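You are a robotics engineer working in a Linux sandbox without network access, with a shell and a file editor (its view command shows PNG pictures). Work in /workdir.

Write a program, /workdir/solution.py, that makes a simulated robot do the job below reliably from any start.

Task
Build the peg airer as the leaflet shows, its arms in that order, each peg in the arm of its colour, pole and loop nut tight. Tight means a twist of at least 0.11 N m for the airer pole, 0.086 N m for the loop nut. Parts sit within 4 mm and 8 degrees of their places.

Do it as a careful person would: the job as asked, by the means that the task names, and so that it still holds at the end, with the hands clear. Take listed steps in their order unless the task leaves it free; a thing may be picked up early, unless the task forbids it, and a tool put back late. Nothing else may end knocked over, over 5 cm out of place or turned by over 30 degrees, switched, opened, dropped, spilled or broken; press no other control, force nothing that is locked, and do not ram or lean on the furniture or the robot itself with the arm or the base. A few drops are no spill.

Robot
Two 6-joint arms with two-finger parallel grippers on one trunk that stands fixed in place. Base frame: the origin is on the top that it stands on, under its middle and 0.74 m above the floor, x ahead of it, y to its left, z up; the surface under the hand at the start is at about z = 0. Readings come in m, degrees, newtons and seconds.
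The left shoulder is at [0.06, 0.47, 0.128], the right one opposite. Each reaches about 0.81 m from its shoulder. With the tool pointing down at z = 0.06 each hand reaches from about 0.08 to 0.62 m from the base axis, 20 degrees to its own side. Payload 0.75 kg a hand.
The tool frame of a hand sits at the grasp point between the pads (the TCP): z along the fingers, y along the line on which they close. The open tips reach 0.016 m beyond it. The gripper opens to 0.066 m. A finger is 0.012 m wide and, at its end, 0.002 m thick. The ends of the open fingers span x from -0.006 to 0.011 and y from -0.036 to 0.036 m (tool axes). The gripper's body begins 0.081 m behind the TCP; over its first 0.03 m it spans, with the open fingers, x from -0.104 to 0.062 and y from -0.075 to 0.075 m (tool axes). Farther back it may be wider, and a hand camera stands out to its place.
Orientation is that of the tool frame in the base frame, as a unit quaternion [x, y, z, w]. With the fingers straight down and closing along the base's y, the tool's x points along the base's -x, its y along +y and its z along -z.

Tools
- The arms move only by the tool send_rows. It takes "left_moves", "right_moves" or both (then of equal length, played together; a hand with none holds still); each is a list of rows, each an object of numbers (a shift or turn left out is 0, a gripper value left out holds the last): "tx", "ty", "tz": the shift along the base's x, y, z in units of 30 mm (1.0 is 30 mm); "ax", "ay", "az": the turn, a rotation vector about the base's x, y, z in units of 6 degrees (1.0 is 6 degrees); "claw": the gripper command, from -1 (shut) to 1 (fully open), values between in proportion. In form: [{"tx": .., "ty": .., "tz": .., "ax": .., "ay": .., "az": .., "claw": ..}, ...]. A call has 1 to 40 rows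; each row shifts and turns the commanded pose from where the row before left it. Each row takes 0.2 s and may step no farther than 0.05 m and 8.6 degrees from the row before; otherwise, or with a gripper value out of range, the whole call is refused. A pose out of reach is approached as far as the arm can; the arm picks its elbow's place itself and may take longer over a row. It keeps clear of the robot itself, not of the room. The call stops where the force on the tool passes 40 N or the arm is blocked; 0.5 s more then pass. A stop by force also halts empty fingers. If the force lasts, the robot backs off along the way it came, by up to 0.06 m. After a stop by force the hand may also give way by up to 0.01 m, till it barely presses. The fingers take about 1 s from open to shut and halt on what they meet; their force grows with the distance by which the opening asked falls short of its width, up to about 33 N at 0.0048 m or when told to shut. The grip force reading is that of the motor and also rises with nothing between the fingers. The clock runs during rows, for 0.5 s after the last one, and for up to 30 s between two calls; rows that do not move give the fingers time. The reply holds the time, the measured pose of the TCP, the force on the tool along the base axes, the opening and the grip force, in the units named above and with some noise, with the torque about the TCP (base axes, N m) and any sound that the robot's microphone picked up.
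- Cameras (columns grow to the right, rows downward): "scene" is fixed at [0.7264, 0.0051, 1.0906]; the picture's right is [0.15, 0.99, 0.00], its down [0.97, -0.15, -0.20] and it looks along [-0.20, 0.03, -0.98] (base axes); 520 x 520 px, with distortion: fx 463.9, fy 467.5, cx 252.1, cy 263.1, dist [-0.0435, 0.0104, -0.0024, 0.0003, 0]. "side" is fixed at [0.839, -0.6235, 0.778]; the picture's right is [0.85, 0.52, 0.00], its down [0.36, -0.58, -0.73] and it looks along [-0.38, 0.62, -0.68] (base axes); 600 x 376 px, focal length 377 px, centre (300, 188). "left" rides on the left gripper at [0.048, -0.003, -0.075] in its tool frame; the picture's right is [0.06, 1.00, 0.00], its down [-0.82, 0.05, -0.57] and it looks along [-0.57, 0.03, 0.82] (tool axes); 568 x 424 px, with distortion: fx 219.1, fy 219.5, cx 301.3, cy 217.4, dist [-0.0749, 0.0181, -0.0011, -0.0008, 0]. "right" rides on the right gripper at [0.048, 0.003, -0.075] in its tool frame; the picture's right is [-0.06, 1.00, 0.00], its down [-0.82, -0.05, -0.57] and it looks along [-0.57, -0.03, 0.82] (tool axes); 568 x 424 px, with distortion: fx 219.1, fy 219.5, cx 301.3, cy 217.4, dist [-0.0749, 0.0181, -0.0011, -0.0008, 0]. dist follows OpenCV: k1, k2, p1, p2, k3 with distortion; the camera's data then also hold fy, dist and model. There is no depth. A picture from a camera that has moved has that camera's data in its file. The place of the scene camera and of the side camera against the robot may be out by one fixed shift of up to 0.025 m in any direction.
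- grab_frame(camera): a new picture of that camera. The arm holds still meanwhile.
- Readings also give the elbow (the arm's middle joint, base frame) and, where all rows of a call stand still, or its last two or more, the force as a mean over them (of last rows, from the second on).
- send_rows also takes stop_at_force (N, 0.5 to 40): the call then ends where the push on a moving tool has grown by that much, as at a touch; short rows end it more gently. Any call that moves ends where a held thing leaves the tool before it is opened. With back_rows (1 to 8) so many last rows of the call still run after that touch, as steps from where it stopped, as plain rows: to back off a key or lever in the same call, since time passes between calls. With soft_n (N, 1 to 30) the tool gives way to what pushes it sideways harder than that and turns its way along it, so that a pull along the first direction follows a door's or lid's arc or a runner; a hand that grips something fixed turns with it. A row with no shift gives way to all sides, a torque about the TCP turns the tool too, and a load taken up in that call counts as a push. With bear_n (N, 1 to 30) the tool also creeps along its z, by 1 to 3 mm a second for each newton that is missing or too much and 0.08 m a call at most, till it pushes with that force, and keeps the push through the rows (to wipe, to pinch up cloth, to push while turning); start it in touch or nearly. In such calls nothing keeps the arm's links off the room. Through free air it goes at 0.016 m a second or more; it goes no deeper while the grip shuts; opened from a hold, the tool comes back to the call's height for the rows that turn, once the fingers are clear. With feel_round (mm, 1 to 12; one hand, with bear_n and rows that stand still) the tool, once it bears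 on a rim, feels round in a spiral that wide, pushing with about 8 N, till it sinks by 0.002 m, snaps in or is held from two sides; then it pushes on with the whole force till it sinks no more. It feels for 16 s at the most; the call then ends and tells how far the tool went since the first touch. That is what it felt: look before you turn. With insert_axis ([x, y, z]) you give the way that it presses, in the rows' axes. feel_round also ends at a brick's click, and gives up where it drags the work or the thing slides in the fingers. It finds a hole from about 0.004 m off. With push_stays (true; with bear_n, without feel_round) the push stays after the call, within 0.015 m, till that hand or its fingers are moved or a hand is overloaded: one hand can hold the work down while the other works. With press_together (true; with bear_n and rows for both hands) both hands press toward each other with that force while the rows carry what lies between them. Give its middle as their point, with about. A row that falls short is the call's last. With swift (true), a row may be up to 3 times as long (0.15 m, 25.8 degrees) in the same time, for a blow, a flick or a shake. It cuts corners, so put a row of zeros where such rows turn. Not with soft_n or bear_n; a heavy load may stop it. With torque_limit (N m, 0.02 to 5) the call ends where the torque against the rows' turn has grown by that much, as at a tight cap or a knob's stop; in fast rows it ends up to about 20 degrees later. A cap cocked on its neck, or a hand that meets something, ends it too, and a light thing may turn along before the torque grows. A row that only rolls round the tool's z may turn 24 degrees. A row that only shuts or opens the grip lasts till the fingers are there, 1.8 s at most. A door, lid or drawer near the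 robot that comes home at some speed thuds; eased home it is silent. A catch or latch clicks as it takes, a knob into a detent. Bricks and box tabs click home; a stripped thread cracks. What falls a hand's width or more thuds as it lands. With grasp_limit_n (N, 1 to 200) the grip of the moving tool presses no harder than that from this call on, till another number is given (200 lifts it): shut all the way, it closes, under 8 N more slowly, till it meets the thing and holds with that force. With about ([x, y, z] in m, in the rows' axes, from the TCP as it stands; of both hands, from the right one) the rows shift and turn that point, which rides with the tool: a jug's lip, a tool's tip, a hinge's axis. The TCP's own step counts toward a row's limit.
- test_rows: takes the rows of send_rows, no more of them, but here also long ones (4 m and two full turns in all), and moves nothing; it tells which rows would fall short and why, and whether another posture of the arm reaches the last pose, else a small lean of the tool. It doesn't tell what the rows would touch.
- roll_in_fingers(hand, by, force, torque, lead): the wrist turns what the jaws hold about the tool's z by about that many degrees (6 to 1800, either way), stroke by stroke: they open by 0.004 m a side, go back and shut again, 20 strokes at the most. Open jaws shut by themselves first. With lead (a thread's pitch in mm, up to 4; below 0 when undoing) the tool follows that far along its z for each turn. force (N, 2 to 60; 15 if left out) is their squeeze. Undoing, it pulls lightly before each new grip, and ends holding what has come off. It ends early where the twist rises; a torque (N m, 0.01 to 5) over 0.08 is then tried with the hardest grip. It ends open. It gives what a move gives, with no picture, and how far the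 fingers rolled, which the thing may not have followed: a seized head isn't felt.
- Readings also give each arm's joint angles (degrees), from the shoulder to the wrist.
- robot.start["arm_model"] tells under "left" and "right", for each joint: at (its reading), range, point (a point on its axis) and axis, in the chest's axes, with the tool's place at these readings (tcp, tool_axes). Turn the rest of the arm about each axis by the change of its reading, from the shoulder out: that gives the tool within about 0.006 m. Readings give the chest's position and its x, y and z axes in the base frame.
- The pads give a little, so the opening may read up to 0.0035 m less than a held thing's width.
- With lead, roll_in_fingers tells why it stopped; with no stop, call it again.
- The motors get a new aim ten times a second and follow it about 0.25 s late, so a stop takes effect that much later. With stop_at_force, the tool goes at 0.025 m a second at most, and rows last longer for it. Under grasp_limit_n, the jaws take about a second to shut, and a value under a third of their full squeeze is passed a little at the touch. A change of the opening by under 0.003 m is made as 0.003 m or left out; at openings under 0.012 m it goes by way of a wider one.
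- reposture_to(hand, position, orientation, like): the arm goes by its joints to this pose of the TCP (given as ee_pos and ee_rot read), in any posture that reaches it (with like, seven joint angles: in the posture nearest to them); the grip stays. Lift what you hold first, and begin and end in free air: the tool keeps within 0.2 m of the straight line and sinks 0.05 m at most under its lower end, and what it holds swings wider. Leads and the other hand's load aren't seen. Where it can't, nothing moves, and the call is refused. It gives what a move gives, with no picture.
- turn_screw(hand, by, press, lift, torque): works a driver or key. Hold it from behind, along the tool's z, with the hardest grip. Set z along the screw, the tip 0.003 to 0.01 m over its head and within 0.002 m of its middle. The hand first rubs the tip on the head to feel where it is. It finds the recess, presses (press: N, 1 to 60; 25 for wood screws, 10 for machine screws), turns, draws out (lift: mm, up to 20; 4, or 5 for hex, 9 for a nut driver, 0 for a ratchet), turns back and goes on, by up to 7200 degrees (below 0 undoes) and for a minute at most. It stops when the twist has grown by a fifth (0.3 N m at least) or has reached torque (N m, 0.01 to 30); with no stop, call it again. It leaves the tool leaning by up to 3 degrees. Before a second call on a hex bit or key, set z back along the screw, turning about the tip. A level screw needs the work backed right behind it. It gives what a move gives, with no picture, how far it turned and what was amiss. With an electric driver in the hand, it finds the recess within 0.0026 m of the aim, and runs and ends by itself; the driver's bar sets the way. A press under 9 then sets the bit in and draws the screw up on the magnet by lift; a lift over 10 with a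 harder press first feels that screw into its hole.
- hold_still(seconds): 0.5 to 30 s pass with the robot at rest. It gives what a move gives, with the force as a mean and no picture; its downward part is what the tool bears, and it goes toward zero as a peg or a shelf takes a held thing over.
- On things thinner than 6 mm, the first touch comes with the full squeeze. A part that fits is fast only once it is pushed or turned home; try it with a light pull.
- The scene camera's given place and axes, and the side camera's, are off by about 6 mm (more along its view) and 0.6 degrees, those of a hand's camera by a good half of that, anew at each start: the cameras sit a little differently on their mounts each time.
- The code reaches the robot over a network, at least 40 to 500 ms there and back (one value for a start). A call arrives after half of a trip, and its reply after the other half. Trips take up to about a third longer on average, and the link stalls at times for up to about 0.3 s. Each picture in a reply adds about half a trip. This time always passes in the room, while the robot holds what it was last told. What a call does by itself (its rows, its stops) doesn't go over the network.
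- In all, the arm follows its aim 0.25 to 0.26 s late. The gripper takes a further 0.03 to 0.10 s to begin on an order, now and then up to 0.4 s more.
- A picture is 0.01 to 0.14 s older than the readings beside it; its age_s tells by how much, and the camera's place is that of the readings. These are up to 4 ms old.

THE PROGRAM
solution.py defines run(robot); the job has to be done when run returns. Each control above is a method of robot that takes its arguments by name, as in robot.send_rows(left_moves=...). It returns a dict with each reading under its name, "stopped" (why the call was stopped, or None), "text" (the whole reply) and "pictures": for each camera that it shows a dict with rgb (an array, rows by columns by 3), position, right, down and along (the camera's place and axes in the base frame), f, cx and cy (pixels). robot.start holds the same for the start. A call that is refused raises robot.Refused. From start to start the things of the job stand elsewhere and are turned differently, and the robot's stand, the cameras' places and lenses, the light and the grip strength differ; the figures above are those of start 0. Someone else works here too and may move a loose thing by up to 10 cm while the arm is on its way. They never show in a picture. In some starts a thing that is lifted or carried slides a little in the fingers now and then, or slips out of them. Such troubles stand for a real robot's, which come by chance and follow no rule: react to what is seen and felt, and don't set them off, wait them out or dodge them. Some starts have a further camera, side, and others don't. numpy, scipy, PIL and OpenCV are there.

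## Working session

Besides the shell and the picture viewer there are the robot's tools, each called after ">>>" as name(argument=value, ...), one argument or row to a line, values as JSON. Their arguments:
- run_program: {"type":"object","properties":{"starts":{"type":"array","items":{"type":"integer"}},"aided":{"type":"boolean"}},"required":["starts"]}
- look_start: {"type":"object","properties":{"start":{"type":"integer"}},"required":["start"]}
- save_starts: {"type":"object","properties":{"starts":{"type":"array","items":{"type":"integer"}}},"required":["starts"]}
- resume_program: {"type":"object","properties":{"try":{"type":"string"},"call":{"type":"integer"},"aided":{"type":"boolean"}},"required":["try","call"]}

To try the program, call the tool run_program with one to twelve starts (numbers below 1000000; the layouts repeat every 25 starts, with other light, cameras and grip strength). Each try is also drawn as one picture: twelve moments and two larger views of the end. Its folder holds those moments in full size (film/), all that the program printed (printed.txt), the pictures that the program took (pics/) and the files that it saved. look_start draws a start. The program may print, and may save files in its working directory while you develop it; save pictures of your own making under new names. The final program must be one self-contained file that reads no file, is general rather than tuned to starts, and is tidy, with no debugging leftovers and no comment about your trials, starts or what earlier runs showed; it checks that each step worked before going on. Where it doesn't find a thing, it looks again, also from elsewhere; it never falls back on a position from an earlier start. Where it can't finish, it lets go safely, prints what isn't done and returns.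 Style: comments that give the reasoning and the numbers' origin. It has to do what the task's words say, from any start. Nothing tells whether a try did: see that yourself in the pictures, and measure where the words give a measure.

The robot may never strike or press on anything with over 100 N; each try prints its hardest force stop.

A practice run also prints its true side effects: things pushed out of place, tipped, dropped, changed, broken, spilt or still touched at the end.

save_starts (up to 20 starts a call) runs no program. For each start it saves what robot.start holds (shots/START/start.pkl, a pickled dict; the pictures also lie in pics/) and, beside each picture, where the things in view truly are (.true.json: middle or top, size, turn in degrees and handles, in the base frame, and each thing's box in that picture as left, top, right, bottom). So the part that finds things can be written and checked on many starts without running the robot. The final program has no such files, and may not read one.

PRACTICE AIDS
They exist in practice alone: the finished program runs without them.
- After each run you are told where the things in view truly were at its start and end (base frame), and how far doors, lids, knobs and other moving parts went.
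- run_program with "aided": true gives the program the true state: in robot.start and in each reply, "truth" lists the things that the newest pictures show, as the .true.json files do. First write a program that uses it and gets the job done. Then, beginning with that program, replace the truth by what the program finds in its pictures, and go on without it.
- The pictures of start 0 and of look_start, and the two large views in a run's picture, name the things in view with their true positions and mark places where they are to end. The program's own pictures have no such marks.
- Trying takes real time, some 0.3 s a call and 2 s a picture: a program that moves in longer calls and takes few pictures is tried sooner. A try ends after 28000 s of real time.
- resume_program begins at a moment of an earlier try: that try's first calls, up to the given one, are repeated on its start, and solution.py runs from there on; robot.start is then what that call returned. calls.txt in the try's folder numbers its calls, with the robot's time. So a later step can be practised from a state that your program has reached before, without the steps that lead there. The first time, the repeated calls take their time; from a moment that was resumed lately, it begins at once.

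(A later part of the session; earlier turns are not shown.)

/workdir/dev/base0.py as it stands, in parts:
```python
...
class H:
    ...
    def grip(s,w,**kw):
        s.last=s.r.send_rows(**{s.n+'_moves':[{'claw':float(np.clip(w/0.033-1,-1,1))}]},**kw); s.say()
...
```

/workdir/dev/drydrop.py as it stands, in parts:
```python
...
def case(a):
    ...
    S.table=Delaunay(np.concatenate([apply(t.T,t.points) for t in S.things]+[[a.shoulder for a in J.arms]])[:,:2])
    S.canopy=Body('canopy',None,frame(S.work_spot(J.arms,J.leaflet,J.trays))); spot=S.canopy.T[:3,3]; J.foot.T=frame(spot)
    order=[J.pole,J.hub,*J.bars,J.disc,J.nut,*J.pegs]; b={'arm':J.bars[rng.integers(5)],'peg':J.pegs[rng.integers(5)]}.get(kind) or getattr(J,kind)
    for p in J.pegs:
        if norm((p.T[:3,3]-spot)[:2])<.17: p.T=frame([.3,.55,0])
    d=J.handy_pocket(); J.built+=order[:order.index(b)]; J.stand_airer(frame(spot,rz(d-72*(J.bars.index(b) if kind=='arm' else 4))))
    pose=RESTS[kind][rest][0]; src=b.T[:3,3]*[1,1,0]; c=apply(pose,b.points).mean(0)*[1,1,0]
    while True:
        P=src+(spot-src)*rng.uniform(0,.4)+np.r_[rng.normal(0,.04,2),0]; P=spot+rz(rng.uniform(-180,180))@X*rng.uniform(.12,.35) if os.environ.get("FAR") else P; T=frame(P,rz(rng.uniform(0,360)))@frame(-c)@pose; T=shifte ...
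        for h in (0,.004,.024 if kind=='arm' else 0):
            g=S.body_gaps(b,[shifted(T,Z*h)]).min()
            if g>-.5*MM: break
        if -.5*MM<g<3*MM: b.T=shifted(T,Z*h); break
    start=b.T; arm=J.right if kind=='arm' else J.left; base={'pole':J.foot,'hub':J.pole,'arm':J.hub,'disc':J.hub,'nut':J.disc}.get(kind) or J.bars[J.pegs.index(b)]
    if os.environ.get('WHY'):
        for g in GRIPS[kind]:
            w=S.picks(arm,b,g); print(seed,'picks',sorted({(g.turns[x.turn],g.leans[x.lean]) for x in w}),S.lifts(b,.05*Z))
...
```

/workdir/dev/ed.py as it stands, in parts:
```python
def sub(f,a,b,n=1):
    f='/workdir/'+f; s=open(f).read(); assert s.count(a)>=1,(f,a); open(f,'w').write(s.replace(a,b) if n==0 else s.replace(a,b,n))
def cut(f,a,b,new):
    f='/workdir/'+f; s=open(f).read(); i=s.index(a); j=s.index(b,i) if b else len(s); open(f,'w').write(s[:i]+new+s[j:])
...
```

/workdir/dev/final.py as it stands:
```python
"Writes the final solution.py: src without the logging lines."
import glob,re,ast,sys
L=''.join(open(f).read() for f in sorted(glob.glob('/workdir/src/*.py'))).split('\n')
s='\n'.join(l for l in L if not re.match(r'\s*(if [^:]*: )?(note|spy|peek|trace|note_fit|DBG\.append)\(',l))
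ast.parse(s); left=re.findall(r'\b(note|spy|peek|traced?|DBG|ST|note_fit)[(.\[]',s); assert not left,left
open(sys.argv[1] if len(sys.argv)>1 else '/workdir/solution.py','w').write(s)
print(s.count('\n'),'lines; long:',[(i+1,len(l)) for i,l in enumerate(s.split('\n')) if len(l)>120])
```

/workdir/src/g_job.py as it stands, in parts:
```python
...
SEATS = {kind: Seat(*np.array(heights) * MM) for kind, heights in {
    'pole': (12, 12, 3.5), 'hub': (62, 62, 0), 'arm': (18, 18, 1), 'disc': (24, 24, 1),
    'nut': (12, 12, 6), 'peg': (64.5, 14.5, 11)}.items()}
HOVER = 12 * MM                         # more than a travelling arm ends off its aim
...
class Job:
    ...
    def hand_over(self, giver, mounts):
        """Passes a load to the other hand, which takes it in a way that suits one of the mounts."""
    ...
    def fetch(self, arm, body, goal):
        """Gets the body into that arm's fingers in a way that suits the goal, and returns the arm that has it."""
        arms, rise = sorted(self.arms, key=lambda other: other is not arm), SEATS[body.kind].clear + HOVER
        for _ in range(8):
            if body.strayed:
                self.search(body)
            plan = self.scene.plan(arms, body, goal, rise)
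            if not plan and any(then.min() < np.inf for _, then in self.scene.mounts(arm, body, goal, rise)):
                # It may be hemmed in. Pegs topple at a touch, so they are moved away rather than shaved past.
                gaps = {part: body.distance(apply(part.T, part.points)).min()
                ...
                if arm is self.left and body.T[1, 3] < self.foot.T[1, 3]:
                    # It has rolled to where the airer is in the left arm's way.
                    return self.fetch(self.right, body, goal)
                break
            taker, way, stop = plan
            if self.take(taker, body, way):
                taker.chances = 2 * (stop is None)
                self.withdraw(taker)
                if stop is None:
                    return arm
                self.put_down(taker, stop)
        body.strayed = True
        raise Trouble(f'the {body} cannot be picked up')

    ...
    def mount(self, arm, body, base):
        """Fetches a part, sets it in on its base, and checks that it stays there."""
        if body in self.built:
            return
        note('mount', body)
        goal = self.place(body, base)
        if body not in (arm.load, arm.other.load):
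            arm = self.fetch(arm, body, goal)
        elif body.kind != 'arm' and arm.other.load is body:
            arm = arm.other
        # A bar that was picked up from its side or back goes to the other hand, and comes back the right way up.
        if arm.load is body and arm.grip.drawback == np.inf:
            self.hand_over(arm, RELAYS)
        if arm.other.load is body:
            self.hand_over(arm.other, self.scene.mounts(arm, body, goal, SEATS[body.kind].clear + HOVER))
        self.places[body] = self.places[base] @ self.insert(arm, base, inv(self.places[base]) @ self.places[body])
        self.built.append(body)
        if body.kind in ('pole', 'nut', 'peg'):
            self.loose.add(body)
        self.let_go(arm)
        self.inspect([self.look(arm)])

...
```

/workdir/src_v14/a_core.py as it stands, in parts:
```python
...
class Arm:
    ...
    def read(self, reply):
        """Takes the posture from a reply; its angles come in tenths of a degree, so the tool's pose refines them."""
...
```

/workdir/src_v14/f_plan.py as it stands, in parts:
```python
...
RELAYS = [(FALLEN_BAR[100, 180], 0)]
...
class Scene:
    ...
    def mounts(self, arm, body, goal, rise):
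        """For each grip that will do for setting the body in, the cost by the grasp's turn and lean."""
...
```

```bash
cd /workdir && cat > /tmp/e3.py <<'EOF'
exec(open('/workdir/dev/ed.py').read())
sub(G,'''"""Gets the body into that arm's fingers in a way that suits the goal, and returns the arm that has it."""''','''"""Gets the body into that arm's fingers, or failing that the other's, in a way that suits the goal."""''')
sub(G,'''                if stop is None:
                    return arm
''','''                if stop is None:
                    return
''')
cut(G,'''        if body not in (arm.load, arm.other.load):
            arm = self.fetch''','''        self.places[body] = self.places[base] @ self.insert''','''        if body not in (arm.load, arm.other.load):
            self.fetch(arm, body, goal)
        if body.kind == 'arm':
            # A bar that was picked up from its side or back goes to the other hand, and comes back the right way up.
            if arm.load is body and arm.grip.drawback == np.inf:
                self.hand_over(arm, RELAYS)
            if arm.other.load is body:
                self.hand_over(arm.other, self.scene.mounts(arm, body, goal, SEATS[body.kind].clear + HOVER))
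        elif arm.other.load is body:
            arm = arm.other
''')
EOF
python3 /tmp/e3.py; sleep 45; cat /tmp/dry_all.txt | cut -c1-330
```

```text
The white pole is screwed down with 0.30 N m.
The white nut is screwed down with 0.30 N m.
The white pole is screwed down with 0.30 N m.
The white nut is screwed down with 0.30 N m.
The white pole is screwed down with 0.30 N m.
The white nut is screwed down with 0.30 N m.
The white pole is screwed down with 0.30 N m.
The white nut is screwed down with 0.30 N m.
The white pole is screwed down with 0.30 N m.
The white nut is screwed down with 0.30 N m.
The white pole is screwed down with 0.30 N m.
The white nut is screwed down with 0.30 N m.
The white pole is screwed down with 0.30 N m.
The white nut is screwed down with 0.30 N m.
The white pole is screwed down with 0.30 N m.
The white nut is screwed down with 0.30 N m.
The white pole is screwed down with 0.30 N m.
The white nut is screwed down with 0.30 N m.
The white pole is screwed down with 0.30 N m.
The white nut is screwed down with 0.30 N m.
The white pole is screwed down with 0.30 N m.
The white nut is screwed down with 0.30 N m.
The white pole is screwed down with 0.30 N m.
The white nut is screwed down with 0.30 N m.
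The white pole is screwed down with 0.30 N m.
The white nut is screwed down with 0.30 N m.
The white pole is screwed down with 0.30 N m.
The white nut is screwed down with 0.30 N m.
The white pole is screwed down with 0.30 N m.
The white nut is screwed down with 0.30 N m.
The white pole is screwed down with 0.30 N m.
The white nut is screwed down with 0.30 N m.
The white pole is screwed down with 0.30 N m.
The white nut is screwed down with 0.30 N m.
The white pole is screwed down with 0.30 N m.
The white nut is screwed down with 0.30 N m.
The white pole is screwed down with 0.30 N m.
The white nut is screwed down with 0.30 N m.
The white pole is screwed down with 0.30 N m.
The white nut is screwed down with 0.30 N m.
The white pole is screwed down with 0.30 N m.
The white nut is screwed down with 0.30 N m.
The white pole is screwed down with 0.30 N m.
The white nut is screwed down with 0.30 N m.
The white pole is screwed down with 0.30 N m.
The white nut is screwed down with 0.30 N m.
The white pole is screwed down with 0.30 N m.
The white nut is screwed down with 0.30 N m.
The white pole is screwed down with 0.30 N m.
The white nut is screwed down with 0.30 N m.
The white pole is screwed down with 0.30 N m.
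The white nut is screwed down with 0.30 N m.
0 t95 OK via 3 ['press red peg green peg [3.66 4.16 3.6  7.56] [35, 25]', 'press pink peg yellow peg [ inf 2.99  inf 3.24] [25, 25]', 'press blue peg yellow peg [5.24  inf 6.14 5.66] [35, 25]']
25 t73 OK via 2 ['press red peg green peg [3.63 4.12 3.57 7.54] [35, 25]', 'press pink peg yellow peg [ inf 2.99  inf 3.22] [25, 25]', 'press blue peg yellow peg [5.22  inf 6.1  5.63] [25, 25]']
101 t87 OK via 3 ['press blue peg red peg [4.62 4.43 4.57  inf] [35, 45]', 'press pink peg yellow peg [ inf 2.99  inf 5.65] [25, 25]', 'press pink peg green peg [ inf 6.56  inf 4.98] [25, 25]']
102 t132 OK via 3 ['press red peg green peg [3.52 4.07 3.47 6.19] [35, 25]', 'press pink peg yellow peg [ inf 2.99  inf 3.26] [25, 25]', 'press blue peg yellow peg [5.26  inf 6.05 5.52] [35, 25]']
103 t51 OK via 2 ['press red peg green peg [3.84 4.11 3.73 7.75] [45, 25]', 'press pink peg yellow peg [ inf 2.99  inf 3.27] [25, 25]', 'press blue peg yellow peg [5.27  inf 6.1  5.83] [35, 25]']
104 t64 OK via 1 ['press red peg green peg [3.84 4.11 3.73 7.66] [45, 25]', 'press pink peg yellow peg [ inf 2.99  inf 3.27] [25, 25]', 'press blue peg yellow peg [5.27  inf 6.1  5.83] [35, 25]']
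105 t86 OK via 2 ['press red peg green peg [3.86 4.11 3.75  inf] [45, 25]', 'press pink peg yellow peg [ inf 2.99  inf 3.26] [25, 25]', 'press blue peg yellow peg [5.26  inf 6.1  5.85] [35, 25]']
106 t91 OK via 3 ['press red peg green peg [3.9  4.06 3.81  inf] [45, 25]', 'press pink peg yellow peg [ inf 2.99  inf 3.27] [25, 25]', 'press blue peg yellow peg [5.27  inf 6.04 5.89] [35, 25]']
107 t48 OK via 0 ['press red peg green peg [3.28 3.75 3.23 7.41] [35, 25]', 'press pink peg yellow peg [ inf 2.99  inf 3.1 ] [25, 25]', 'press blue peg yellow peg [5.1   inf 5.75 5.28] [25, 25]']
108 t49 OK via 0 ['press blue peg red peg [4.58 4.47 4.54  inf] [35, 45]', 'press pink peg yellow peg [ inf 2.99  inf 5.64] [25, 25]', 'press pink peg green peg [ inf 6.53  inf 4.98] [25, 25]']
109 t114 OK via 2 ['press red peg green peg [3.96 4.24 3.89  inf] [45, 25]', 'press pink peg yellow peg [ inf 2.99  inf 3.45] [25, 25]', 'press blue peg yellow peg [5.45  inf 6.23 5.94] [25, 25]']
110 t46 OK via 0 ['press red peg green peg [3.53 4.07 3.47 7.2 ] [35, 25]', 'press pink peg yellow peg [ inf 2.99  inf 3.26] [25, 25]', 'press blue peg yellow peg [5.26  inf 6.06 5.53] [35, 25]']
111 t106 OK via 2 ['press red peg green peg [3.34 3.84 3.29 6.68] [35, 25]', 'press pink peg yellow peg [ inf 2.99  inf 3.18] [25, 25]', 'press blue peg yellow peg [5.18  inf 5.84 5.34] [25, 25]']
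112 t64 OK via 1 ['press red peg green peg [3.51 4.07 3.45 6.07] [35, 25]', 'press pink peg yellow peg [ inf 2.99  inf 3.27] [25, 25]', 'press blue peg yellow peg [5.27  inf 6.06 5.51] [35, 25]']
113 t120 OK via 2 ['press red peg green peg [3.85 4.05 3.74 7.66] [45, 25]', 'press pink peg yellow peg [ inf 2.99  inf 3.28] [25, 25]', 'press blue peg yellow peg [5.28  inf 6.04 5.84] [35, 25]']
114 t93 OK via 1 ['press red peg green peg [3.79 4.69 3.71 7.96] [45, 25]', 'press pink peg yellow peg [ inf 2.99  inf 3.28] [25, 25]', 'press blue peg yellow peg [5.28  inf 6.69 5.77] [35, 25]']
115 t42 OK via 1 ['press red peg green peg [ 3.77  4.42  3.7  16.52] [45, 25]', 'press pink peg yellow peg [ inf 2.99  inf 3.24] [25, 25]', 'press blue peg yellow peg [5.24  inf 6.42 5.76] [35, 25]']
116 t47 OK via 1 ['press red peg green peg [3.84 4.1  3.74 7.97] [45, 25]', 'press pink peg yellow peg [ inf 2.99  inf 3.27] [25, 25]', 'press blue peg yellow peg [5.27  inf 6.08 5.83] [35, 25]']
117 t163 OK via 3 ['press red peg green peg [3.84 4.12 3.73 7.85] [45, 25]', 'press pink peg yellow peg [ inf 2.99  inf 3.29] [25, 25]', 'press blue peg yellow peg [5.29  inf 6.11 5.82] [35, 25]']
118 t32 OK via 0 ['press red peg green peg [3.34 3.55 3.22 4.83] [35, 25]', 'press pink peg yellow peg [ inf 3.    inf 3.03] [25, 25]', 'press blue peg yellow peg [5.03  inf 5.55 5.34] [25, 25]']
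119 t42 OK via 2 ['press blue peg red peg [5.2  4.51 5.15  inf] [35, 45]', 'press pink peg yellow peg [ inf 2.99  inf 5.66] [25, 25]', 'press pink peg green peg [ inf 7.13  inf 4.99] [25, 25]']
120 t49 OK via 1 ['press red peg green peg [3.77 4.17 3.71  inf] [45, 25]', 'press pink peg yellow peg [ inf 2.99  inf 3.25] [25, 25]', 'press blue peg yellow peg [5.25  inf 6.16 5.75] [35, 25]']
121 t109 OK via 3 ['press red peg green peg [3.25 3.86 3.19 6.65] [35, 25]', 'press pink peg yellow peg [ inf 2.99  inf 3.06] [25, 25]', 'press blue peg yellow peg [5.06  inf 5.85 5.25] [25, 25]']
122 t109 OK via 3 ['press red peg green peg [3.67 4.09 3.61 8.12] [35, 25]', 'press pink peg yellow peg [ inf 2.99  inf 3.27] [25, 25]', 'press blue peg yellow peg [5.27  inf 6.07 5.67] [35, 25]']
123 t42 OK via 1 ['press red peg green peg [3.56 4.06 3.51 6.44] [35, 25]', 'press pink peg yellow peg [ inf 2.99  inf 3.26] [25, 25]', 'press blue peg yellow peg [5.26  inf 6.05 5.56] [35, 25]']
124 t55 OK via 1 ['press red peg green peg [ 3.78  4.22  3.71 13.39] [45, 25]', 'press pink peg yellow peg [ inf 2.99  inf 3.26] [25, 25]', 'press blue peg yellow peg [5.26  inf 6.21 5.76] [35, 25]']
```

```bash
cd /workdir && FAR=1 timeout 280 python3 dev/drydrop.py nut 1 8 | cut -c1-300; python3 dev/final.py && python3 -c "import solution" && python3 -m pyflakes solution.py 2>&1 | head
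```

```text
2388 lines; long: []
python3.13: No module named pyflakes
```

```bash
cd /workdir && sed -i "s/    return f\"{seed} {run\[9:\]} {b} r{rest}\(.*\)$/    print(f\"{seed} {run[9:]} {b} r{rest}\1[:330],flush=True); return ''/" dev/drydrop.py && tail -5 dev/drydrop.py | cut -c1-260 && sed -i 's/rz(rng.uniform(-180,180))@X\*rng.uniform(.12,.35)/rz(rng.uniform(-110,-50))@X*rng.uniform(.2,.3)/' dev/drydrop.py && FAR=1 timeout 150 python3 dev/drydrop.py nut 1 4
```

```text
    except Exception as e: res='FAIL '+(str(e) if isinstance(e,Trouble) else traceback.format_exc()[-260:])
    print(f"{seed} {run[9:]} {b} r{rest} at {(P[:2]/MM).round()} h{h} d{norm((P-arm.shoulder)[:2]):.2f} t{time.time()-t0:.0f} {res} {[o.replace(str(b),'') for o in out]}"[:330],flush=True); return ''
if __name__=='__main__':
    kind,rests,n=sys.argv[1:4]; s0=int(sys.argv[4]) if len(sys.argv)>4 else 0
    print('\n'.join(pmap(case,[(kind,int(rests[i%len(rests)]),i) for i in range(s0,s0+int(n))])))
```

```bash
cd /workdir && sed -i '/dump_traceback/d' /tmp/t72drop.py && echo "case(('nut',1,1)); case(('peg',0,2))" >> /tmp/t72drop.py && (nice -n 19 timeout 3000 python3 /tmp/t72drop.py > /tmp/t72.txt 2>&1 &) ; python3 dev/final.py && md5sum solution.py && cp solution.py /tmp/final_v15.py && cp -r src src_v15 && df -h /workdir | tail -1
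```

```text
2388 lines; long: []
c477ca5bed2a9574f94f2249eb0c5892  solution.py
/dev/vda        252G   10G   72G  13% /
```

>>> run_program(
  starts=[660,661,662,663,664,665,666,667,668,669,670,671],
)

```text
start 660: the program ran to its end; ended at 1988 s after 1005 calls; force stops 0; side effects: none; picture: runs/053_start660/film.png
truly, at the start (base frame, m): airer foot middle [0.48, 0.041, 0.016], turned 60.0 degrees; airer hub middle [0.52, 0.255, 0.023], turned 93.0 degrees; red airer arm middle [0.585, -0.32, 0.022], turned 80.0 degrees; red swivel peg middle [0.434, 0.443, 0.038], turned 151.0 degrees; yellow airer arm middle [0.453, -0.296, 0.022], turned 80.0 degrees; yellow swivel peg middle [0.65, 0.109, 0.038], turned -102.0 degrees; green airer arm middle [0.541, -0.312, 0.022], turned 80.0 degrees; green swivel peg middle [0.31, 0.427, 0.038], turned 104.0 degrees; blue airer arm middle [0.408, -0.288, 0.022], turned 80.0 degrees; blue swivel peg middle [0.349, 0.311, 0.038], turned -12.0 degrees; pink airer arm middle [0.497, -0.304, 0.022], turned 80.0 degrees; pink swivel peg middle [0.595, 0.2, 0.017], turned -140.0 degrees; clamp disc middle [0.602, 0.26, 0.01], turned 93.0 degrees; airer pole middle [0.509, 0.385, 0.08], turned 93.0 degrees; loop nut middle [0.595, 0.38, 0.029], turned 93.0 degrees; airer parts tray middle [0.528, 0.316, 0.037], turned 93.0 degrees
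truly, at the end (base frame, m): airer foot middle [0.393, 0.053, 0.016], turned 62.0 degrees; airer hub middle [0.393, 0.053, 0.129], turned 138.0 degrees; red airer arm middle [0.476, 0.017, 0.132], turned -23.0 degrees; red swivel peg middle [0.531, -0.007, 0.122], turned -160.0 degrees; yellow airer arm middle [0.453, 0.121, 0.132], turned 49.0 degrees; yellow swivel peg middle [0.492, 0.166, 0.122], turned -134.0 degrees; green airer arm middle [0.349, 0.131, 0.132], turned 119.0 degrees; green swivel peg middle [0.32, 0.184, 0.122], turned 32.0 degrees; blue airer arm middle [0.305, 0.035, 0.132], turned -169.0 degrees; blue swivel peg middle [0.246, 0.023, 0.122], turned -144.0 degrees; pink airer arm middle [0.384, -0.037, 0.132], turned -96.0 degrees; pink swivel peg middle [0.378, -0.097, 0.122], turned 51.0 degrees; clamp disc middle [0.393, 0.052, 0.154], turned 35.0 degrees; airer pole middle [0.393, 0.053, 0.096], turned 102.0 degrees; loop nut middle [0.393, 0.053, 0.185], turned -72.0 degrees; airer parts tray middle [0.528, 0.316, 0.037], turned 94.0 degrees
The white pole is screwed down with 0.33 N m.
The white nut is screwed down with 0.39 N m.

start 661: the program ran to its end; ended at 2156 s after 1100 calls; force stops 0; side effects: none; picture: runs/053_start661/film.png
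truly, at the start (base frame, m): airer foot middle [0.467, -0.015, 0.016], turned 80.0 degrees; airer hub middle [0.498, 0.26, 0.023], turned 90.0 degrees; red airer arm middle [0.557, -0.379, 0.022], turned 73.0 degrees; red swivel peg middle [0.376, 0.143, 0.038], turned 118.0 degrees; yellow airer arm middle [0.428, -0.34, 0.022], turned 73.0 degrees; yellow swivel peg middle [0.599, 0.156, 0.038], turned -158.0 degrees; green airer arm middle [0.514, -0.366, 0.022], turned 73.0 degrees; green swivel peg middle [0.683, 0.206, 0.038], turned 10.0 degrees; blue airer arm middle [0.384, -0.327, 0.022], turned 73.0 degrees; blue swivel peg middle [0.603, 0.47, 0.038], turned -52.0 degrees; pink airer arm middle [0.471, -0.353, 0.022], turned 73.0 degrees; pink swivel peg middle [0.667, 0.247, 0.009], turned -112.0 degrees; clamp disc middle [0.58, 0.26, 0.01], turned 90.0 degrees; airer pole middle [0.495, 0.39, 0.08], turned 90.0 degrees; loop nut middle [0.58, 0.38, 0.029], turned 90.0 degrees; airer leaflet middle [0.176, -0.026, 0.133], turned 95.0 degrees
truly, at the end (base frame, m): airer foot middle [0.381, 0.054, 0.016], turned 82.0 degrees; airer hub middle [0.38, 0.054, 0.129], turned 139.0 degrees; red airer arm middle [0.463, 0.02, 0.132], turned -23.0 degrees; red swivel peg middle [0.519, -0.003, 0.122], turned -142.0 degrees; yellow airer arm middle [0.439, 0.122, 0.132], turned 49.0 degrees; yellow swivel peg middle [0.479, 0.167, 0.122], turned -147.0 degrees; green airer arm middle [0.334, 0.131, 0.132], turned 120.0 degrees; green swivel peg middle [0.304, 0.183, 0.122], turned -27.0 degrees; blue airer arm middle [0.293, 0.034, 0.132], turned -167.0 degrees; blue swivel peg middle [0.234, 0.02, 0.122], turned 174.0 degrees; pink airer arm middle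 [0.373, -0.035, 0.132], turned -95.0 degrees; pink swivel peg middle [0.368, -0.095, 0.122], turned 157.0 degrees; clamp disc middle [0.381, 0.054, 0.154], turned -45.0 degrees; airer pole middle [0.381, 0.054, 0.096], turned -43.0 degrees; loop nut middle [0.381, 0.054, 0.185], turned -143.0 degrees; airer arm tray middle [0.481, -0.36, 0.012], turned 73.0 degrees
The white pole is screwed down with 0.29 N m.
The white nut is screwed down with 0.36 N m.
Not done: the pink peg is not fast.

start 662: the program ran to its end; ended at 1525 s after 967 calls; force stops 0; side effects: none; picture: runs/053_start662/film.png
truly, at the start (base frame, m): airer foot middle [0.475, 0.002, 0.016], turned 98.0 degrees; airer hub middle [0.498, 0.26, 0.023], turned 90.0 degrees; red airer arm middle [0.582, -0.32, 0.022], turned 82.0 degrees; red swivel peg middle [0.63, 0.185, 0.038], turned 67.0 degrees; yellow airer arm middle [0.448, -0.301, 0.022], turned 82.0 degrees; yellow swivel peg middle [0.579, 0.472, 0.038], turned -60.0 degrees; green airer arm middle [0.537, -0.314, 0.022], turned 82.0 degrees; green swivel peg middle [0.445, 0.17, 0.038], turned 105.0 degrees; blue airer arm middle [0.404, -0.294, 0.022], turned 82.0 degrees; blue swivel peg middle [0.415, 0.479, 0.038], turned 98.0 degrees; pink airer arm middle [0.493, -0.307, 0.022], turned 82.0 degrees; pink swivel peg middle [0.581, 0.173, 0.038], turned -150.0 degrees; clamp disc middle [0.58, 0.26, 0.01], turned 90.0 degrees; airer pole middle [0.495, 0.39, 0.08], turned 90.0 degrees; loop nut middle [0.58, 0.38, 0.029], turned 90.0 degrees; airer leaflet middle [0.176, 0.02, 0.133], turned 89.0 degrees
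truly, at the end (base frame, m): airer foot middle [0.386, 0.054, 0.016], turned 98.0 degrees; airer hub middle [0.386, 0.054, 0.129], turned -76.0 degrees; red airer arm middle [0.47, 0.02, 0.132], turned -22.0 degrees; red swivel peg middle [0.525, -0.003, 0.122], turned 80.0 degrees; yellow airer arm middle [0.445, 0.122, 0.132], turned 49.0 degrees; yellow swivel peg middle [0.485, 0.168, 0.122], turned -131.0 degrees; green airer arm middle [0.34, 0.131, 0.132], turned 121.0 degrees; green swivel peg middle [0.309, 0.183, 0.122], turned 27.0 degrees; blue airer arm middle [0.299, 0.033, 0.132], turned -166.0 degrees; blue swivel peg middle [0.24, 0.019, 0.122], turned 39.0 degrees; pink airer arm middle [0.379, -0.036, 0.132], turned -95.0 degrees; pink swivel peg middle [0.374, -0.096, 0.123], turned -90.0 degrees; clamp disc middle [0.386, 0.054, 0.154], turned 178.0 degrees; airer pole middle [0.386, 0.054, 0.096], turned -66.0 degrees; loop nut middle [0.386, 0.054, 0.185], turned -125.0 degrees; airer parts tray middle [0.508, 0.321, 0.037], turned 90.0 degrees
The white pole is screwed down with 0.27 N m.
The white nut is screwed down with 0.28 N m.

start 663: the program ran to its end; ended at 1802 s after 946 calls; force stops 0; side effects: none; picture: runs/053_start663/film.png
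truly, at the start (base frame, m): airer foot middle [0.472, 0.005, 0.016], turned 115.0 degrees; airer hub middle [0.516, 0.253, 0.023], turned 84.0 degrees; red airer arm middle [0.566, -0.306, 0.022], turned 93.0 degrees; red swivel peg middle [0.661, 0.386, 0.017], turned -42.0 degrees; yellow airer arm middle [0.431, -0.312, 0.022], turned 93.0 degrees; yellow swivel peg middle [0.675, 0.277, 0.038], turned 22.0 degrees; green airer arm middle [0.521, -0.308, 0.022], turned 93.0 degrees; green swivel peg middle [0.325, 0.438, 0.038], turned 157.0 degrees; blue airer arm middle [0.386, -0.314, 0.022], turned 93.0 degrees; blue swivel peg middle [0.484, 0.434, 0.017], turned 16.0 degrees; pink airer arm middle [0.476, -0.31, 0.022], turned 93.0 degrees; pink swivel peg middle [0.377, 0.21, 0.038], turned -43.0 degrees; clamp disc middle [0.597, 0.244, 0.01], turned 84.0 degrees; airer pole middle [0.527, 0.383, 0.08], turned 84.0 degrees; loop nut middle [0.611, 0.363, 0.029], turned 84.0 degrees; airer leaflet middle [0.181, 0.029, 0.133], turned 91.0 degrees
truly, at the end (base frame, m): airer foot middle [0.388, 0.058, 0.016], turned 116.0 degrees; airer hub middle [0.387, 0.058, 0.129], turned 136.0 degrees; red airer arm middle [0.469, 0.02, 0.132], turned -26.0 degrees; red swivel peg middle [0.523, -0.006, 0.122], turned 7.0 degrees; yellow airer arm middle [0.45, 0.124, 0.132], turned 46.0 degrees; yellow swivel peg middle [0.491, 0.167, 0.122], turned -3.0 degrees; green airer arm middle [0.346, 0.138, 0.132], turned 118.0 degrees; green swivel peg middle [0.318, 0.191, 0.122], turned 142.0 degrees; blue airer arm middle [0.299, 0.042, 0.132], turned -170.0 degrees; blue swivel peg middle [0.24, 0.031, 0.122], turned -32.0 degrees; pink airer arm middle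 [0.375, -0.03, 0.132], turned -98.0 degrees; pink swivel peg middle [0.366, -0.09, 0.122], turned -12.0 degrees; clamp disc middle [0.388, 0.058, 0.154], turned -53.0 degrees; airer pole middle [0.388, 0.058, 0.096], turned 24.0 degrees; loop nut middle [0.388, 0.058, 0.185], turned -95.0 degrees; airer arm tray middle [0.488, -0.313, 0.012], turned 93.0 degrees
The white pole is screwed down with 0.29 N m.
The white nut is screwed down with 0.31 N m.

start 664: the program ran to its end; ended at 1693 s after 914 calls; force stops 0; side effects: none; picture: runs/053_start664/film.png
truly, at the start (base frame, m): airer foot middle [0.484, 0.069, 0.016], turned 95.0 degrees; airer hub middle [0.498, 0.31, 0.023], turned 90.0 degrees; red airer arm middle [0.574, -0.27, 0.022], turned 90.0 degrees; red swivel peg middle [0.329, 0.414, 0.038], turned -119.0 degrees; yellow airer arm middle [0.439, -0.271, 0.022], turned 90.0 degrees; yellow swivel peg middle [0.678, 0.187, 0.009], turned 128.0 degrees; green airer arm middle [0.529, -0.27, 0.022], turned 90.0 degrees; green swivel peg middle [0.318, 0.495, 0.038], turned -62.0 degrees; blue airer arm middle [0.394, -0.271, 0.022], turned 90.0 degrees; blue swivel peg middle [0.686, 0.32, 0.038], turned 151.0 degrees; pink airer arm middle [0.484, -0.271, 0.022], turned 90.0 degrees; pink swivel peg middle [0.478, 0.222, 0.038], turned -7.0 degrees; clamp disc middle [0.58, 0.31, 0.01], turned 90.0 degrees; airer pole middle [0.495, 0.44, 0.08], turned 90.0 degrees; loop nut middle [0.58, 0.43, 0.029], turned 90.0 degrees; airer leaflet middle [0.201, 0.087, 0.133], turned 85.0 degrees
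truly, at the end (base frame, m): airer foot middle [0.411, 0.069, 0.016], turned 100.0 degrees; airer hub middle [0.411, 0.069, 0.129], turned 137.0 degrees; red airer arm middle [0.493, 0.031, 0.132], turned -25.0 degrees; red swivel peg middle [0.547, 0.006, 0.122], turned 108.0 degrees; yellow airer arm middle [0.472, 0.135, 0.132], turned 47.0 degrees; yellow swivel peg middle [0.513, 0.179, 0.122], turned 121.0 degrees; green airer arm middle [0.367, 0.147, 0.132], turned 119.0 degrees; green swivel peg middle [0.337, 0.201, 0.123], turned -134.0 degrees; blue airer arm middle [0.322, 0.052, 0.132], turned -169.0 degrees; blue swivel peg middle [0.263, 0.04, 0.123], turned 18.0 degrees; pink airer arm middle [0.4, -0.02, 0.132], turned -97.0 degrees; pink swivel peg middle [0.392, -0.08, 0.122], turned 28.0 degrees; clamp disc middle [0.411, 0.07, 0.154], turned -71.0 degrees; airer pole middle [0.411, 0.069, 0.096], turned 104.0 degrees; loop nut middle [0.411, 0.069, 0.185], turned -148.0 degrees; airer parts tray middle [0.515, 0.37, 0.037], turned 90.0 degrees
The white pole is screwed down with 0.39 N m.
The white nut is screwed down with 0.27 N m.

start 665: the program ran to its end; ended at 1693 s after 964 calls; force stops 0; side effects: none; picture: runs/053_start665/film.png
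truly, at the start (base frame, m): airer foot middle [0.477, -0.049, 0.016], turned 67.0 degrees; airer hub middle [0.53, 0.203, 0.023], turned 95.0 degrees; red airer arm middle [0.582, -0.37, 0.022], turned 100.0 degrees; red swivel peg middle [0.49, 0.444, 0.038], turned -127.0 degrees; yellow airer arm middle [0.449, -0.394, 0.022], turned 100.0 degrees; yellow swivel peg middle [0.356, 0.198, 0.038], turned -171.0 degrees; green airer arm middle [0.538, -0.378, 0.022], turned 100.0 degrees; green swivel peg middle [0.683, 0.345, 0.038], turned -45.0 degrees; blue airer arm middle [0.405, -0.402, 0.022], turned 100.0 degrees; blue swivel peg middle [0.333, 0.346, 0.038], turned -136.0 degrees; pink airer arm middle [0.494, -0.386, 0.022], turned 100.0 degrees; pink swivel peg middle [0.326, 0.403, 0.038], turned 9.0 degrees; clamp disc middle [0.611, 0.21, 0.01], turned 95.0 degrees; airer pole middle [0.515, 0.332, 0.08], turned 95.0 degrees; loop nut middle [0.601, 0.33, 0.029], turned 95.0 degrees; airer leaflet middle [0.193, -0.031, 0.133], turned 90.0 degrees
truly, at the end (base frame, m): airer foot middle [0.404, 0.061, 0.016], turned 73.0 degrees; airer hub middle [0.404, 0.061, 0.129], turned 137.0 degrees; red airer arm middle [0.486, 0.024, 0.132], turned -25.0 degrees; red swivel peg middle [0.54, -0.001, 0.122], turned -68.0 degrees; yellow airer arm middle [0.466, 0.127, 0.132], turned 46.0 degrees; yellow swivel peg middle [0.507, 0.17, 0.122], turned 178.0 degrees; green airer arm middle [0.36, 0.14, 0.132], turned 119.0 degrees; green swivel peg middle [0.331, 0.192, 0.122], turned -83.0 degrees; blue airer arm middle [0.316, 0.044, 0.132], turned -169.0 degrees; blue swivel peg middle [0.257, 0.032, 0.122], turned 174.0 degrees; pink airer arm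 middle [0.394, -0.028, 0.132], turned -96.0 degrees; pink swivel peg middle [0.387, -0.088, 0.122], turned -88.0 degrees; clamp disc middle [0.405, 0.061, 0.154], turned 47.0 degrees; airer pole middle [0.404, 0.061, 0.096], turned -180.0 degrees; loop nut middle [0.404, 0.061, 0.185], turned 9.0 degrees; airer arm tray middle [0.506, -0.387, 0.012], turned 100.0 degrees
The white pole is screwed down with 0.30 N m.
The white nut is screwed down with 0.33 N m.

start 666: the program ran to its end; ended at 862 s after 495 calls; force stops 0; side effects: none; picture: runs/053_start666/film.png
truly, at the start (base frame, m): airer foot middle [0.492, 0.029, 0.016], turned 120.0 degrees; airer hub middle [0.498, 0.26, 0.023], turned 90.0 degrees; red airer arm middle [0.576, -0.33, 0.022], turned 77.0 degrees; red swivel peg middle [0.364, 0.233, 0.038], turned -15.0 degrees; yellow airer arm middle [0.444, -0.3, 0.022], turned 77.0 degrees; yellow swivel peg middle [0.328, 0.456, 0.038], turned 47.0 degrees; green airer arm middle [0.532, -0.32, 0.022], turned 77.0 degrees; green swivel peg middle [0.654, 0.39, 0.016], turned 61.0 degrees; blue airer arm middle [0.4, -0.291, 0.022], turned 77.0 degrees; blue swivel peg middle [0.354, 0.298, 0.038], turned 57.0 degrees; pink airer arm middle [0.488, -0.31, 0.022], turned 77.0 degrees; pink swivel peg middle [0.597, 0.464, 0.038], turned 151.0 degrees; clamp disc middle [0.58, 0.26, 0.01], turned 90.0 degrees; airer pole middle [0.495, 0.39, 0.08], turned 90.0 degrees; loop nut middle [0.58, 0.38, 0.029], turned 90.0 degrees; airer leaflet middle [0.18, 0.029, 0.133], turned 92.0 degrees
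truly, at the end (base frame, m): airer foot middle [0.392, 0.056, 0.016], turned 116.0 degrees; airer hub middle [0.392, 0.056, 0.129], turned -77.0 degrees; red airer arm middle [0.346, 0.134, 0.128], turned 121.0 degrees; red swivel peg middle [0.364, 0.233, 0.038], turned -15.0 degrees; yellow airer arm middle [0.304, 0.036, 0.128], turned -167.0 degrees; yellow swivel peg middle [0.328, 0.456, 0.038], turned 47.0 degrees; green airer arm middle [0.342, -0.164, 0.016], turned 90.0 degrees; green swivel peg middle [0.654, 0.39, 0.016], turned 61.0 degrees; blue airer arm middle [0.4, -0.291, 0.022], turned 77.0 degrees; blue swivel peg middle [0.354, 0.298, 0.038], turned 57.0 degrees; pink airer arm middle [0.483, -0.32, 0.022], turned 67.0 degrees; pink swivel peg middle [0.597, 0.464, 0.038], turned 151.0 degrees; clamp disc middle [0.58, 0.26, 0.01], turned 90.0 degrees; airer pole middle [0.392, 0.056, 0.096], turned 125.0 degrees; loop nut middle [0.579, 0.38, 0.029], turned 90.0 degrees; airer parts tray middle [0.51, 0.32, 0.037], turned 90.0 degrees
The white pole is screwed down with 0.29 N m.
Stopped, because the fingers missed the green arm.
Not done: the green arm is not fitted.
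Not done: the blue arm is not fitted.
Not done: the pink arm is not fitted.
Not done: the slate disc is not fitted.
Not done: the white nut is not fitted.
Not done: the red peg is not fitted.
Not done: the yellow peg is not fitted.
Not done: the green peg is not fitted.
Not done: the blue peg is not fitted.
Not done: the pink peg is not fitted.

start 667: the program ran to its end; ended at 1918 s after 1013 calls; force stops 0; side effects: none; picture: runs/053_start667/film.png
truly, at the start (base frame, m): airer foot middle [0.463, 0.016, 0.016], turned 93.0 degrees; airer hub middle [0.519, 0.302, 0.023], turned 90.0 degrees; red airer arm middle [0.57, -0.291, 0.022], turned 82.0 degrees; red swivel peg middle [0.662, 0.412, 0.017], turned 115.0 degrees; yellow airer arm middle [0.437, -0.272, 0.022], turned 82.0 degrees; yellow swivel peg middle [0.349, 0.218, 0.038], turned -176.0 degrees; green airer arm middle [0.526, -0.284, 0.022], turned 82.0 degrees; green swivel peg middle [0.663, 0.365, 0.017], turned 120.0 degrees; blue airer arm middle [0.392, -0.265, 0.022], turned 82.0 degrees; blue swivel peg middle [0.415, 0.499, 0.038], turned -16.0 degrees; pink airer arm middle [0.481, -0.278, 0.022], turned 82.0 degrees; pink swivel peg middle [0.42, 0.234, 0.038], turned -25.0 degrees; clamp disc middle [0.602, 0.302, 0.01], turned 90.0 degrees; airer pole middle [0.517, 0.432, 0.08], turned 90.0 degrees; loop nut middle [0.602, 0.422, 0.029], turned 90.0 degrees; airer leaflet middle [0.182, 0.09, 0.133], turned 97.0 degrees
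truly, at the end (base frame, m): airer foot middle [0.399, 0.061, 0.016], turned 97.0 degrees; airer hub middle [0.4, 0.061, 0.129], turned -76.0 degrees; red airer arm middle [0.482, 0.027, 0.132], turned -22.0 degrees; red swivel peg middle [0.538, 0.004, 0.122], turned -4.0 degrees; yellow airer arm middle [0.458, 0.129, 0.132], turned 49.0 degrees; yellow swivel peg middle [0.498, 0.175, 0.122], turned -90.0 degrees; green airer arm middle [0.352, 0.138, 0.132], turned 121.0 degrees; green swivel peg middle [0.322, 0.189, 0.122], turned 16.0 degrees; blue airer arm middle [0.312, 0.04, 0.132], turned -167.0 degrees; blue swivel peg middle [0.252, 0.026, 0.123], turned -62.0 degrees; pink airer arm middle [0.393, -0.029, 0.132], turned -94.0 degrees; pink swivel peg middle [0.388, -0.089, 0.122], turned -87.0 degrees; clamp disc middle [0.399, 0.061, 0.154], turned -42.0 degrees; airer pole middle [0.399, 0.061, 0.096], turned 86.0 degrees; loop nut middle [0.399, 0.061, 0.185], turned 178.0 degrees; airer parts tray middle [0.53, 0.361, 0.037], turned 89.0 degrees
The white pole is screwed down with 0.27 N m.
The white nut is screwed down with 0.29 N m.

start 668: the program ran to its end; ended at 1540 s after 877 calls; force stops 0; side effects: none; picture: runs/053_start668/film.png
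truly, at the start (base frame, m): airer foot middle [0.445, 0.028, 0.016], turned 104.0 degrees; airer hub middle [0.512, 0.248, 0.023], turned 94.0 degrees; red airer arm middle [0.583, -0.302, 0.022], turned 103.0 degrees; red swivel peg middle [0.327, 0.371, 0.038], turned -64.0 degrees; yellow airer arm middle [0.451, -0.332, 0.022], turned 103.0 degrees; yellow swivel peg middle [0.372, 0.238, 0.038], turned -116.0 degrees; green airer arm middle [0.539, -0.312, 0.022], turned 103.0 degrees; green swivel peg middle [0.658, 0.401, 0.038], turned 170.0 degrees; blue airer arm middle [0.407, -0.342, 0.022], turned 103.0 degrees; blue swivel peg middle [0.537, 0.482, 0.038], turned -116.0 degrees; pink airer arm middle [0.495, -0.322, 0.022], turned 103.0 degrees; pink swivel peg middle [0.628, 0.447, 0.038], turned 51.0 degrees; clamp disc middle [0.594, 0.254, 0.01], turned 94.0 degrees; airer pole middle [0.5, 0.378, 0.08], turned 94.0 degrees; loop nut middle [0.586, 0.374, 0.029], turned 94.0 degrees; airer arm tray middle [0.508, -0.323, 0.012], turned 103.0 degrees
truly, at the end (base frame, m): airer foot middle [0.373, 0.035, 0.016], turned 115.0 degrees; airer hub middle [0.373, 0.035, 0.129], turned 146.0 degrees; red airer arm middle [0.46, 0.01, 0.132], turned -16.0 degrees; red swivel peg middle [0.517, -0.007, 0.123], turned -176.0 degrees; yellow airer arm middle [0.425, 0.109, 0.132], turned 55.0 degrees; yellow swivel peg middle [0.459, 0.159, 0.122], turned 26.0 degrees; green airer arm middle [0.319, 0.107, 0.132], turned 127.0 degrees; green swivel peg middle [0.283, 0.155, 0.122], turned 166.0 degrees; blue airer arm middle [0.289, 0.005, 0.132], turned -161.0 degrees; blue swivel peg middle [0.231, -0.015, 0.123], turned 108.0 degrees; pink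 airer arm middle [0.376, -0.055, 0.132], turned -89.0 degrees; pink swivel peg middle [0.377, -0.115, 0.122], turned -71.0 degrees; clamp disc middle [0.373, 0.034, 0.154], turned -79.0 degrees; airer pole middle [0.373, 0.035, 0.096], turned -50.0 degrees; loop nut middle [0.373, 0.035, 0.185], turned -141.0 degrees; airer arm tray middle [0.508, -0.323, 0.012], turned 103.0 degrees
The white pole is screwed down with 0.32 N m.
The white nut is screwed down with 0.28 N m.

start 669: the program ran to its end; ended at 1805 s after 1002 calls; force stops 0; side effects: none; picture: runs/053_start669/film.png
truly, at the start (base frame, m): airer foot middle [0.462, 0.025, 0.016], turned 111.0 degrees; airer hub middle [0.498, 0.31, 0.023], turned 90.0 degrees; red airer arm middle [0.577, -0.218, 0.022], turned 91.0 degrees; red swivel peg middle [0.483, 0.198, 0.038], turned 33.0 degrees; yellow airer arm middle [0.442, -0.219, 0.022], turned 91.0 degrees; yellow swivel peg middle [0.658, 0.301, 0.038], turned -16.0 degrees; green airer arm middle [0.532, -0.218, 0.022], turned 91.0 degrees; green swivel peg middle [0.558, 0.507, 0.038], turned 31.0 degrees; blue airer arm middle [0.397, -0.22, 0.022], turned 91.0 degrees; blue swivel peg middle [0.671, 0.24, 0.038], turned -104.0 degrees; pink airer arm middle [0.487, -0.219, 0.022], turned 91.0 degrees; pink swivel peg middle [0.339, 0.422, 0.038], turned 88.0 degrees; clamp disc middle [0.58, 0.31, 0.01], turned 90.0 degrees; airer pole middle [0.495, 0.44, 0.08], turned 90.0 degrees; loop nut middle [0.58, 0.43, 0.029], turned 90.0 degrees; airer leaflet middle [0.226, 0.059, 0.133], turned 86.0 degrees
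truly, at the end (base frame, m): airer foot middle [0.439, 0.117, 0.016], turned 109.0 degrees; airer hub middle [0.438, 0.117, 0.129], turned 135.0 degrees; red airer arm middle [0.518, 0.075, 0.132], turned -28.0 degrees; red swivel peg middle [0.571, 0.047, 0.122], turned 114.0 degrees; yellow airer arm middle [0.503, 0.18, 0.132], turned 44.0 degrees; yellow swivel peg middle [0.546, 0.222, 0.122], turned -8.0 degrees; green airer arm middle [0.398, 0.197, 0.132], turned 117.0 degrees; green swivel peg middle [0.371, 0.251, 0.122], turned 3.0 degrees; blue airer arm middle [0.35, 0.104, 0.132], turned -172.0 degrees; blue swivel peg middle [0.29, 0.096, 0.122], turned -168.0 degrees; pink airer arm middle [0.423, 0.028, 0.132], turned -100.0 degrees; pink swivel peg middle [0.413, -0.031, 0.122], turned 120.0 degrees; clamp disc middle [0.439, 0.116, 0.154], turned 99.0 degrees; airer pole middle [0.439, 0.117, 0.096], turned 79.0 degrees; loop nut middle [0.439, 0.117, 0.185], turned -134.0 degrees; airer parts tray middle [0.51, 0.369, 0.037], turned 90.0 degrees
The white pole is screwed down with 0.28 N m.
The white nut is screwed down with 0.30 N m.

start 670: the program ran to its end; ended at 1921 s after 1038 calls; force stops 0; side effects: none; picture: runs/053_start670/film.png
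truly, at the start (base frame, m): airer foot middle [0.477, -0.079, 0.016], turned 72.0 degrees; airer hub middle [0.498, 0.21, 0.023], turned 90.0 degrees; red airer arm middle [0.582, -0.335, 0.022], turned 85.0 degrees; red swivel peg middle [0.537, 0.119, 0.038], turned 164.0 degrees; yellow airer arm middle [0.448, -0.324, 0.022], turned 85.0 degrees; yellow swivel peg middle [0.617, 0.256, 0.013], turned -174.0 degrees; green airer arm middle [0.537, -0.331, 0.022], turned 85.0 degrees; green swivel peg middle [0.348, 0.345, 0.038], turned 155.0 degrees; blue airer arm middle [0.403, -0.32, 0.022], turned 85.0 degrees; blue swivel peg middle [0.371, 0.41, 0.038], turned 90.0 degrees; pink airer arm middle [0.493, -0.328, 0.022], turned 85.0 degrees; pink swivel peg middle [0.635, 0.413, 0.038], turned -67.0 degrees; clamp disc middle [0.58, 0.21, 0.01], turned 90.0 degrees; airer pole middle [0.495, 0.34, 0.08], turned 90.0 degrees; loop nut middle [0.58, 0.33, 0.029], turned 90.0 degrees; airer leaflet middle [0.187, -0.062, 0.133], turned 90.0 degrees
truly, at the end (base frame, m): airer foot middle [0.404, 0.063, 0.016], turned 68.0 degrees; airer hub middle [0.404, 0.063, 0.129], turned 133.0 degrees; red airer arm middle [0.484, 0.021, 0.132], turned -28.0 degrees; red swivel peg middle [0.537, -0.008, 0.122], turned 69.0 degrees; yellow airer arm middle [0.469, 0.125, 0.132], turned 44.0 degrees; yellow swivel peg middle [0.513, 0.167, 0.122], turned 34.0 degrees; green airer arm middle [0.366, 0.145, 0.132], turned 115.0 degrees; green swivel peg middle [0.34, 0.199, 0.122], turned 114.0 degrees; blue airer arm middle [0.315, 0.052, 0.132], turned -172.0 degrees; blue swivel peg middle [0.255, 0.044, 0.122], turned 34.0 degrees; pink airer arm middle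 [0.387, -0.025, 0.132], turned -102.0 degrees; pink swivel peg middle [0.375, -0.084, 0.122], turned -70.0 degrees; clamp disc middle [0.405, 0.063, 0.154], turned -175.0 degrees; airer pole middle [0.404, 0.063, 0.096], turned -37.0 degrees; loop nut middle [0.404, 0.063, 0.185], turned -41.0 degrees; airer arm tray middle [0.504, -0.332, 0.012], turned 85.0 degrees
The white pole is screwed down with 0.30 N m.
The white nut is screwed down with 0.34 N m.

start 671: the program ran to its end; ended at 2065 s after 1128 calls; force stops 0; side effects: none; picture: runs/053_start671/film.png
truly, at the start (base frame, m): airer foot middle [0.415, -0.037, 0.016], turned 78.0 degrees; airer hub middle [0.459, 0.214, 0.023], turned 89.0 degrees; red airer arm middle [0.526, -0.356, 0.022], turned 84.0 degrees; red swivel peg middle [0.321, 0.334, 0.038], turned -78.0 degrees; yellow airer arm middle [0.392, -0.343, 0.022], turned 84.0 degrees; yellow swivel peg middle [0.446, 0.125, 0.038], turned 16.0 degrees; green airer arm middle [0.482, -0.352, 0.022], turned 84.0 degrees; green swivel peg middle [0.304, 0.101, 0.038], turned 82.0 degrees; blue airer arm middle [0.347, -0.338, 0.022], turned 84.0 degrees; blue swivel peg middle [0.304, 0.39, 0.038], turned 159.0 degrees; pink airer arm middle [0.437, -0.347, 0.022], turned 84.0 degrees; pink swivel peg middle [0.573, 0.282, 0.013], turned -48.0 degrees; clamp disc middle [0.541, 0.213, 0.01], turned 89.0 degrees; airer pole middle [0.459, 0.344, 0.08], turned 89.0 degrees; loop nut middle [0.544, 0.333, 0.029], turned 89.0 degrees; airer leaflet middle [0.167, -0.007, 0.133], turned 91.0 degrees
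truly, at the end (base frame, m): airer foot middle [0.379, 0.041, 0.016], turned 83.0 degrees; airer hub middle [0.379, 0.041, 0.129], turned -68.0 degrees; red airer arm middle [0.466, 0.019, 0.132], turned -14.0 degrees; red swivel peg middle [0.524, 0.004, 0.123], turned -153.0 degrees; yellow airer arm middle [0.427, 0.117, 0.132], turned 58.0 degrees; yellow swivel peg middle [0.459, 0.168, 0.122], turned 16.0 degrees; green airer arm middle [0.321, 0.11, 0.132], turned 130.0 degrees; green swivel peg middle [0.281, 0.156, 0.123], turned -62.0 degrees; blue airer arm middle [0.296, 0.008, 0.132], turned -158.0 degrees; blue swivel peg middle [0.239, -0.015, 0.123], turned -146.0 degrees; pink airer arm middle [0.385, -0.049, 0.132], turned -86.0 degrees; pink swivel peg middle [0.389, -0.108, 0.122], turned 52.0 degrees; clamp disc middle [0.379, 0.041, 0.154], turned -74.0 degrees; airer pole middle [0.379, 0.041, 0.096], turned 115.0 degrees; loop nut middle [0.379, 0.041, 0.185], turned 33.0 degrees; airer arm tray middle [0.448, -0.352, 0.012], turned 84.0 degrees
The white pole is screwed down with 0.27 N m.
The white nut is screwed down with 0.29 N m.
```

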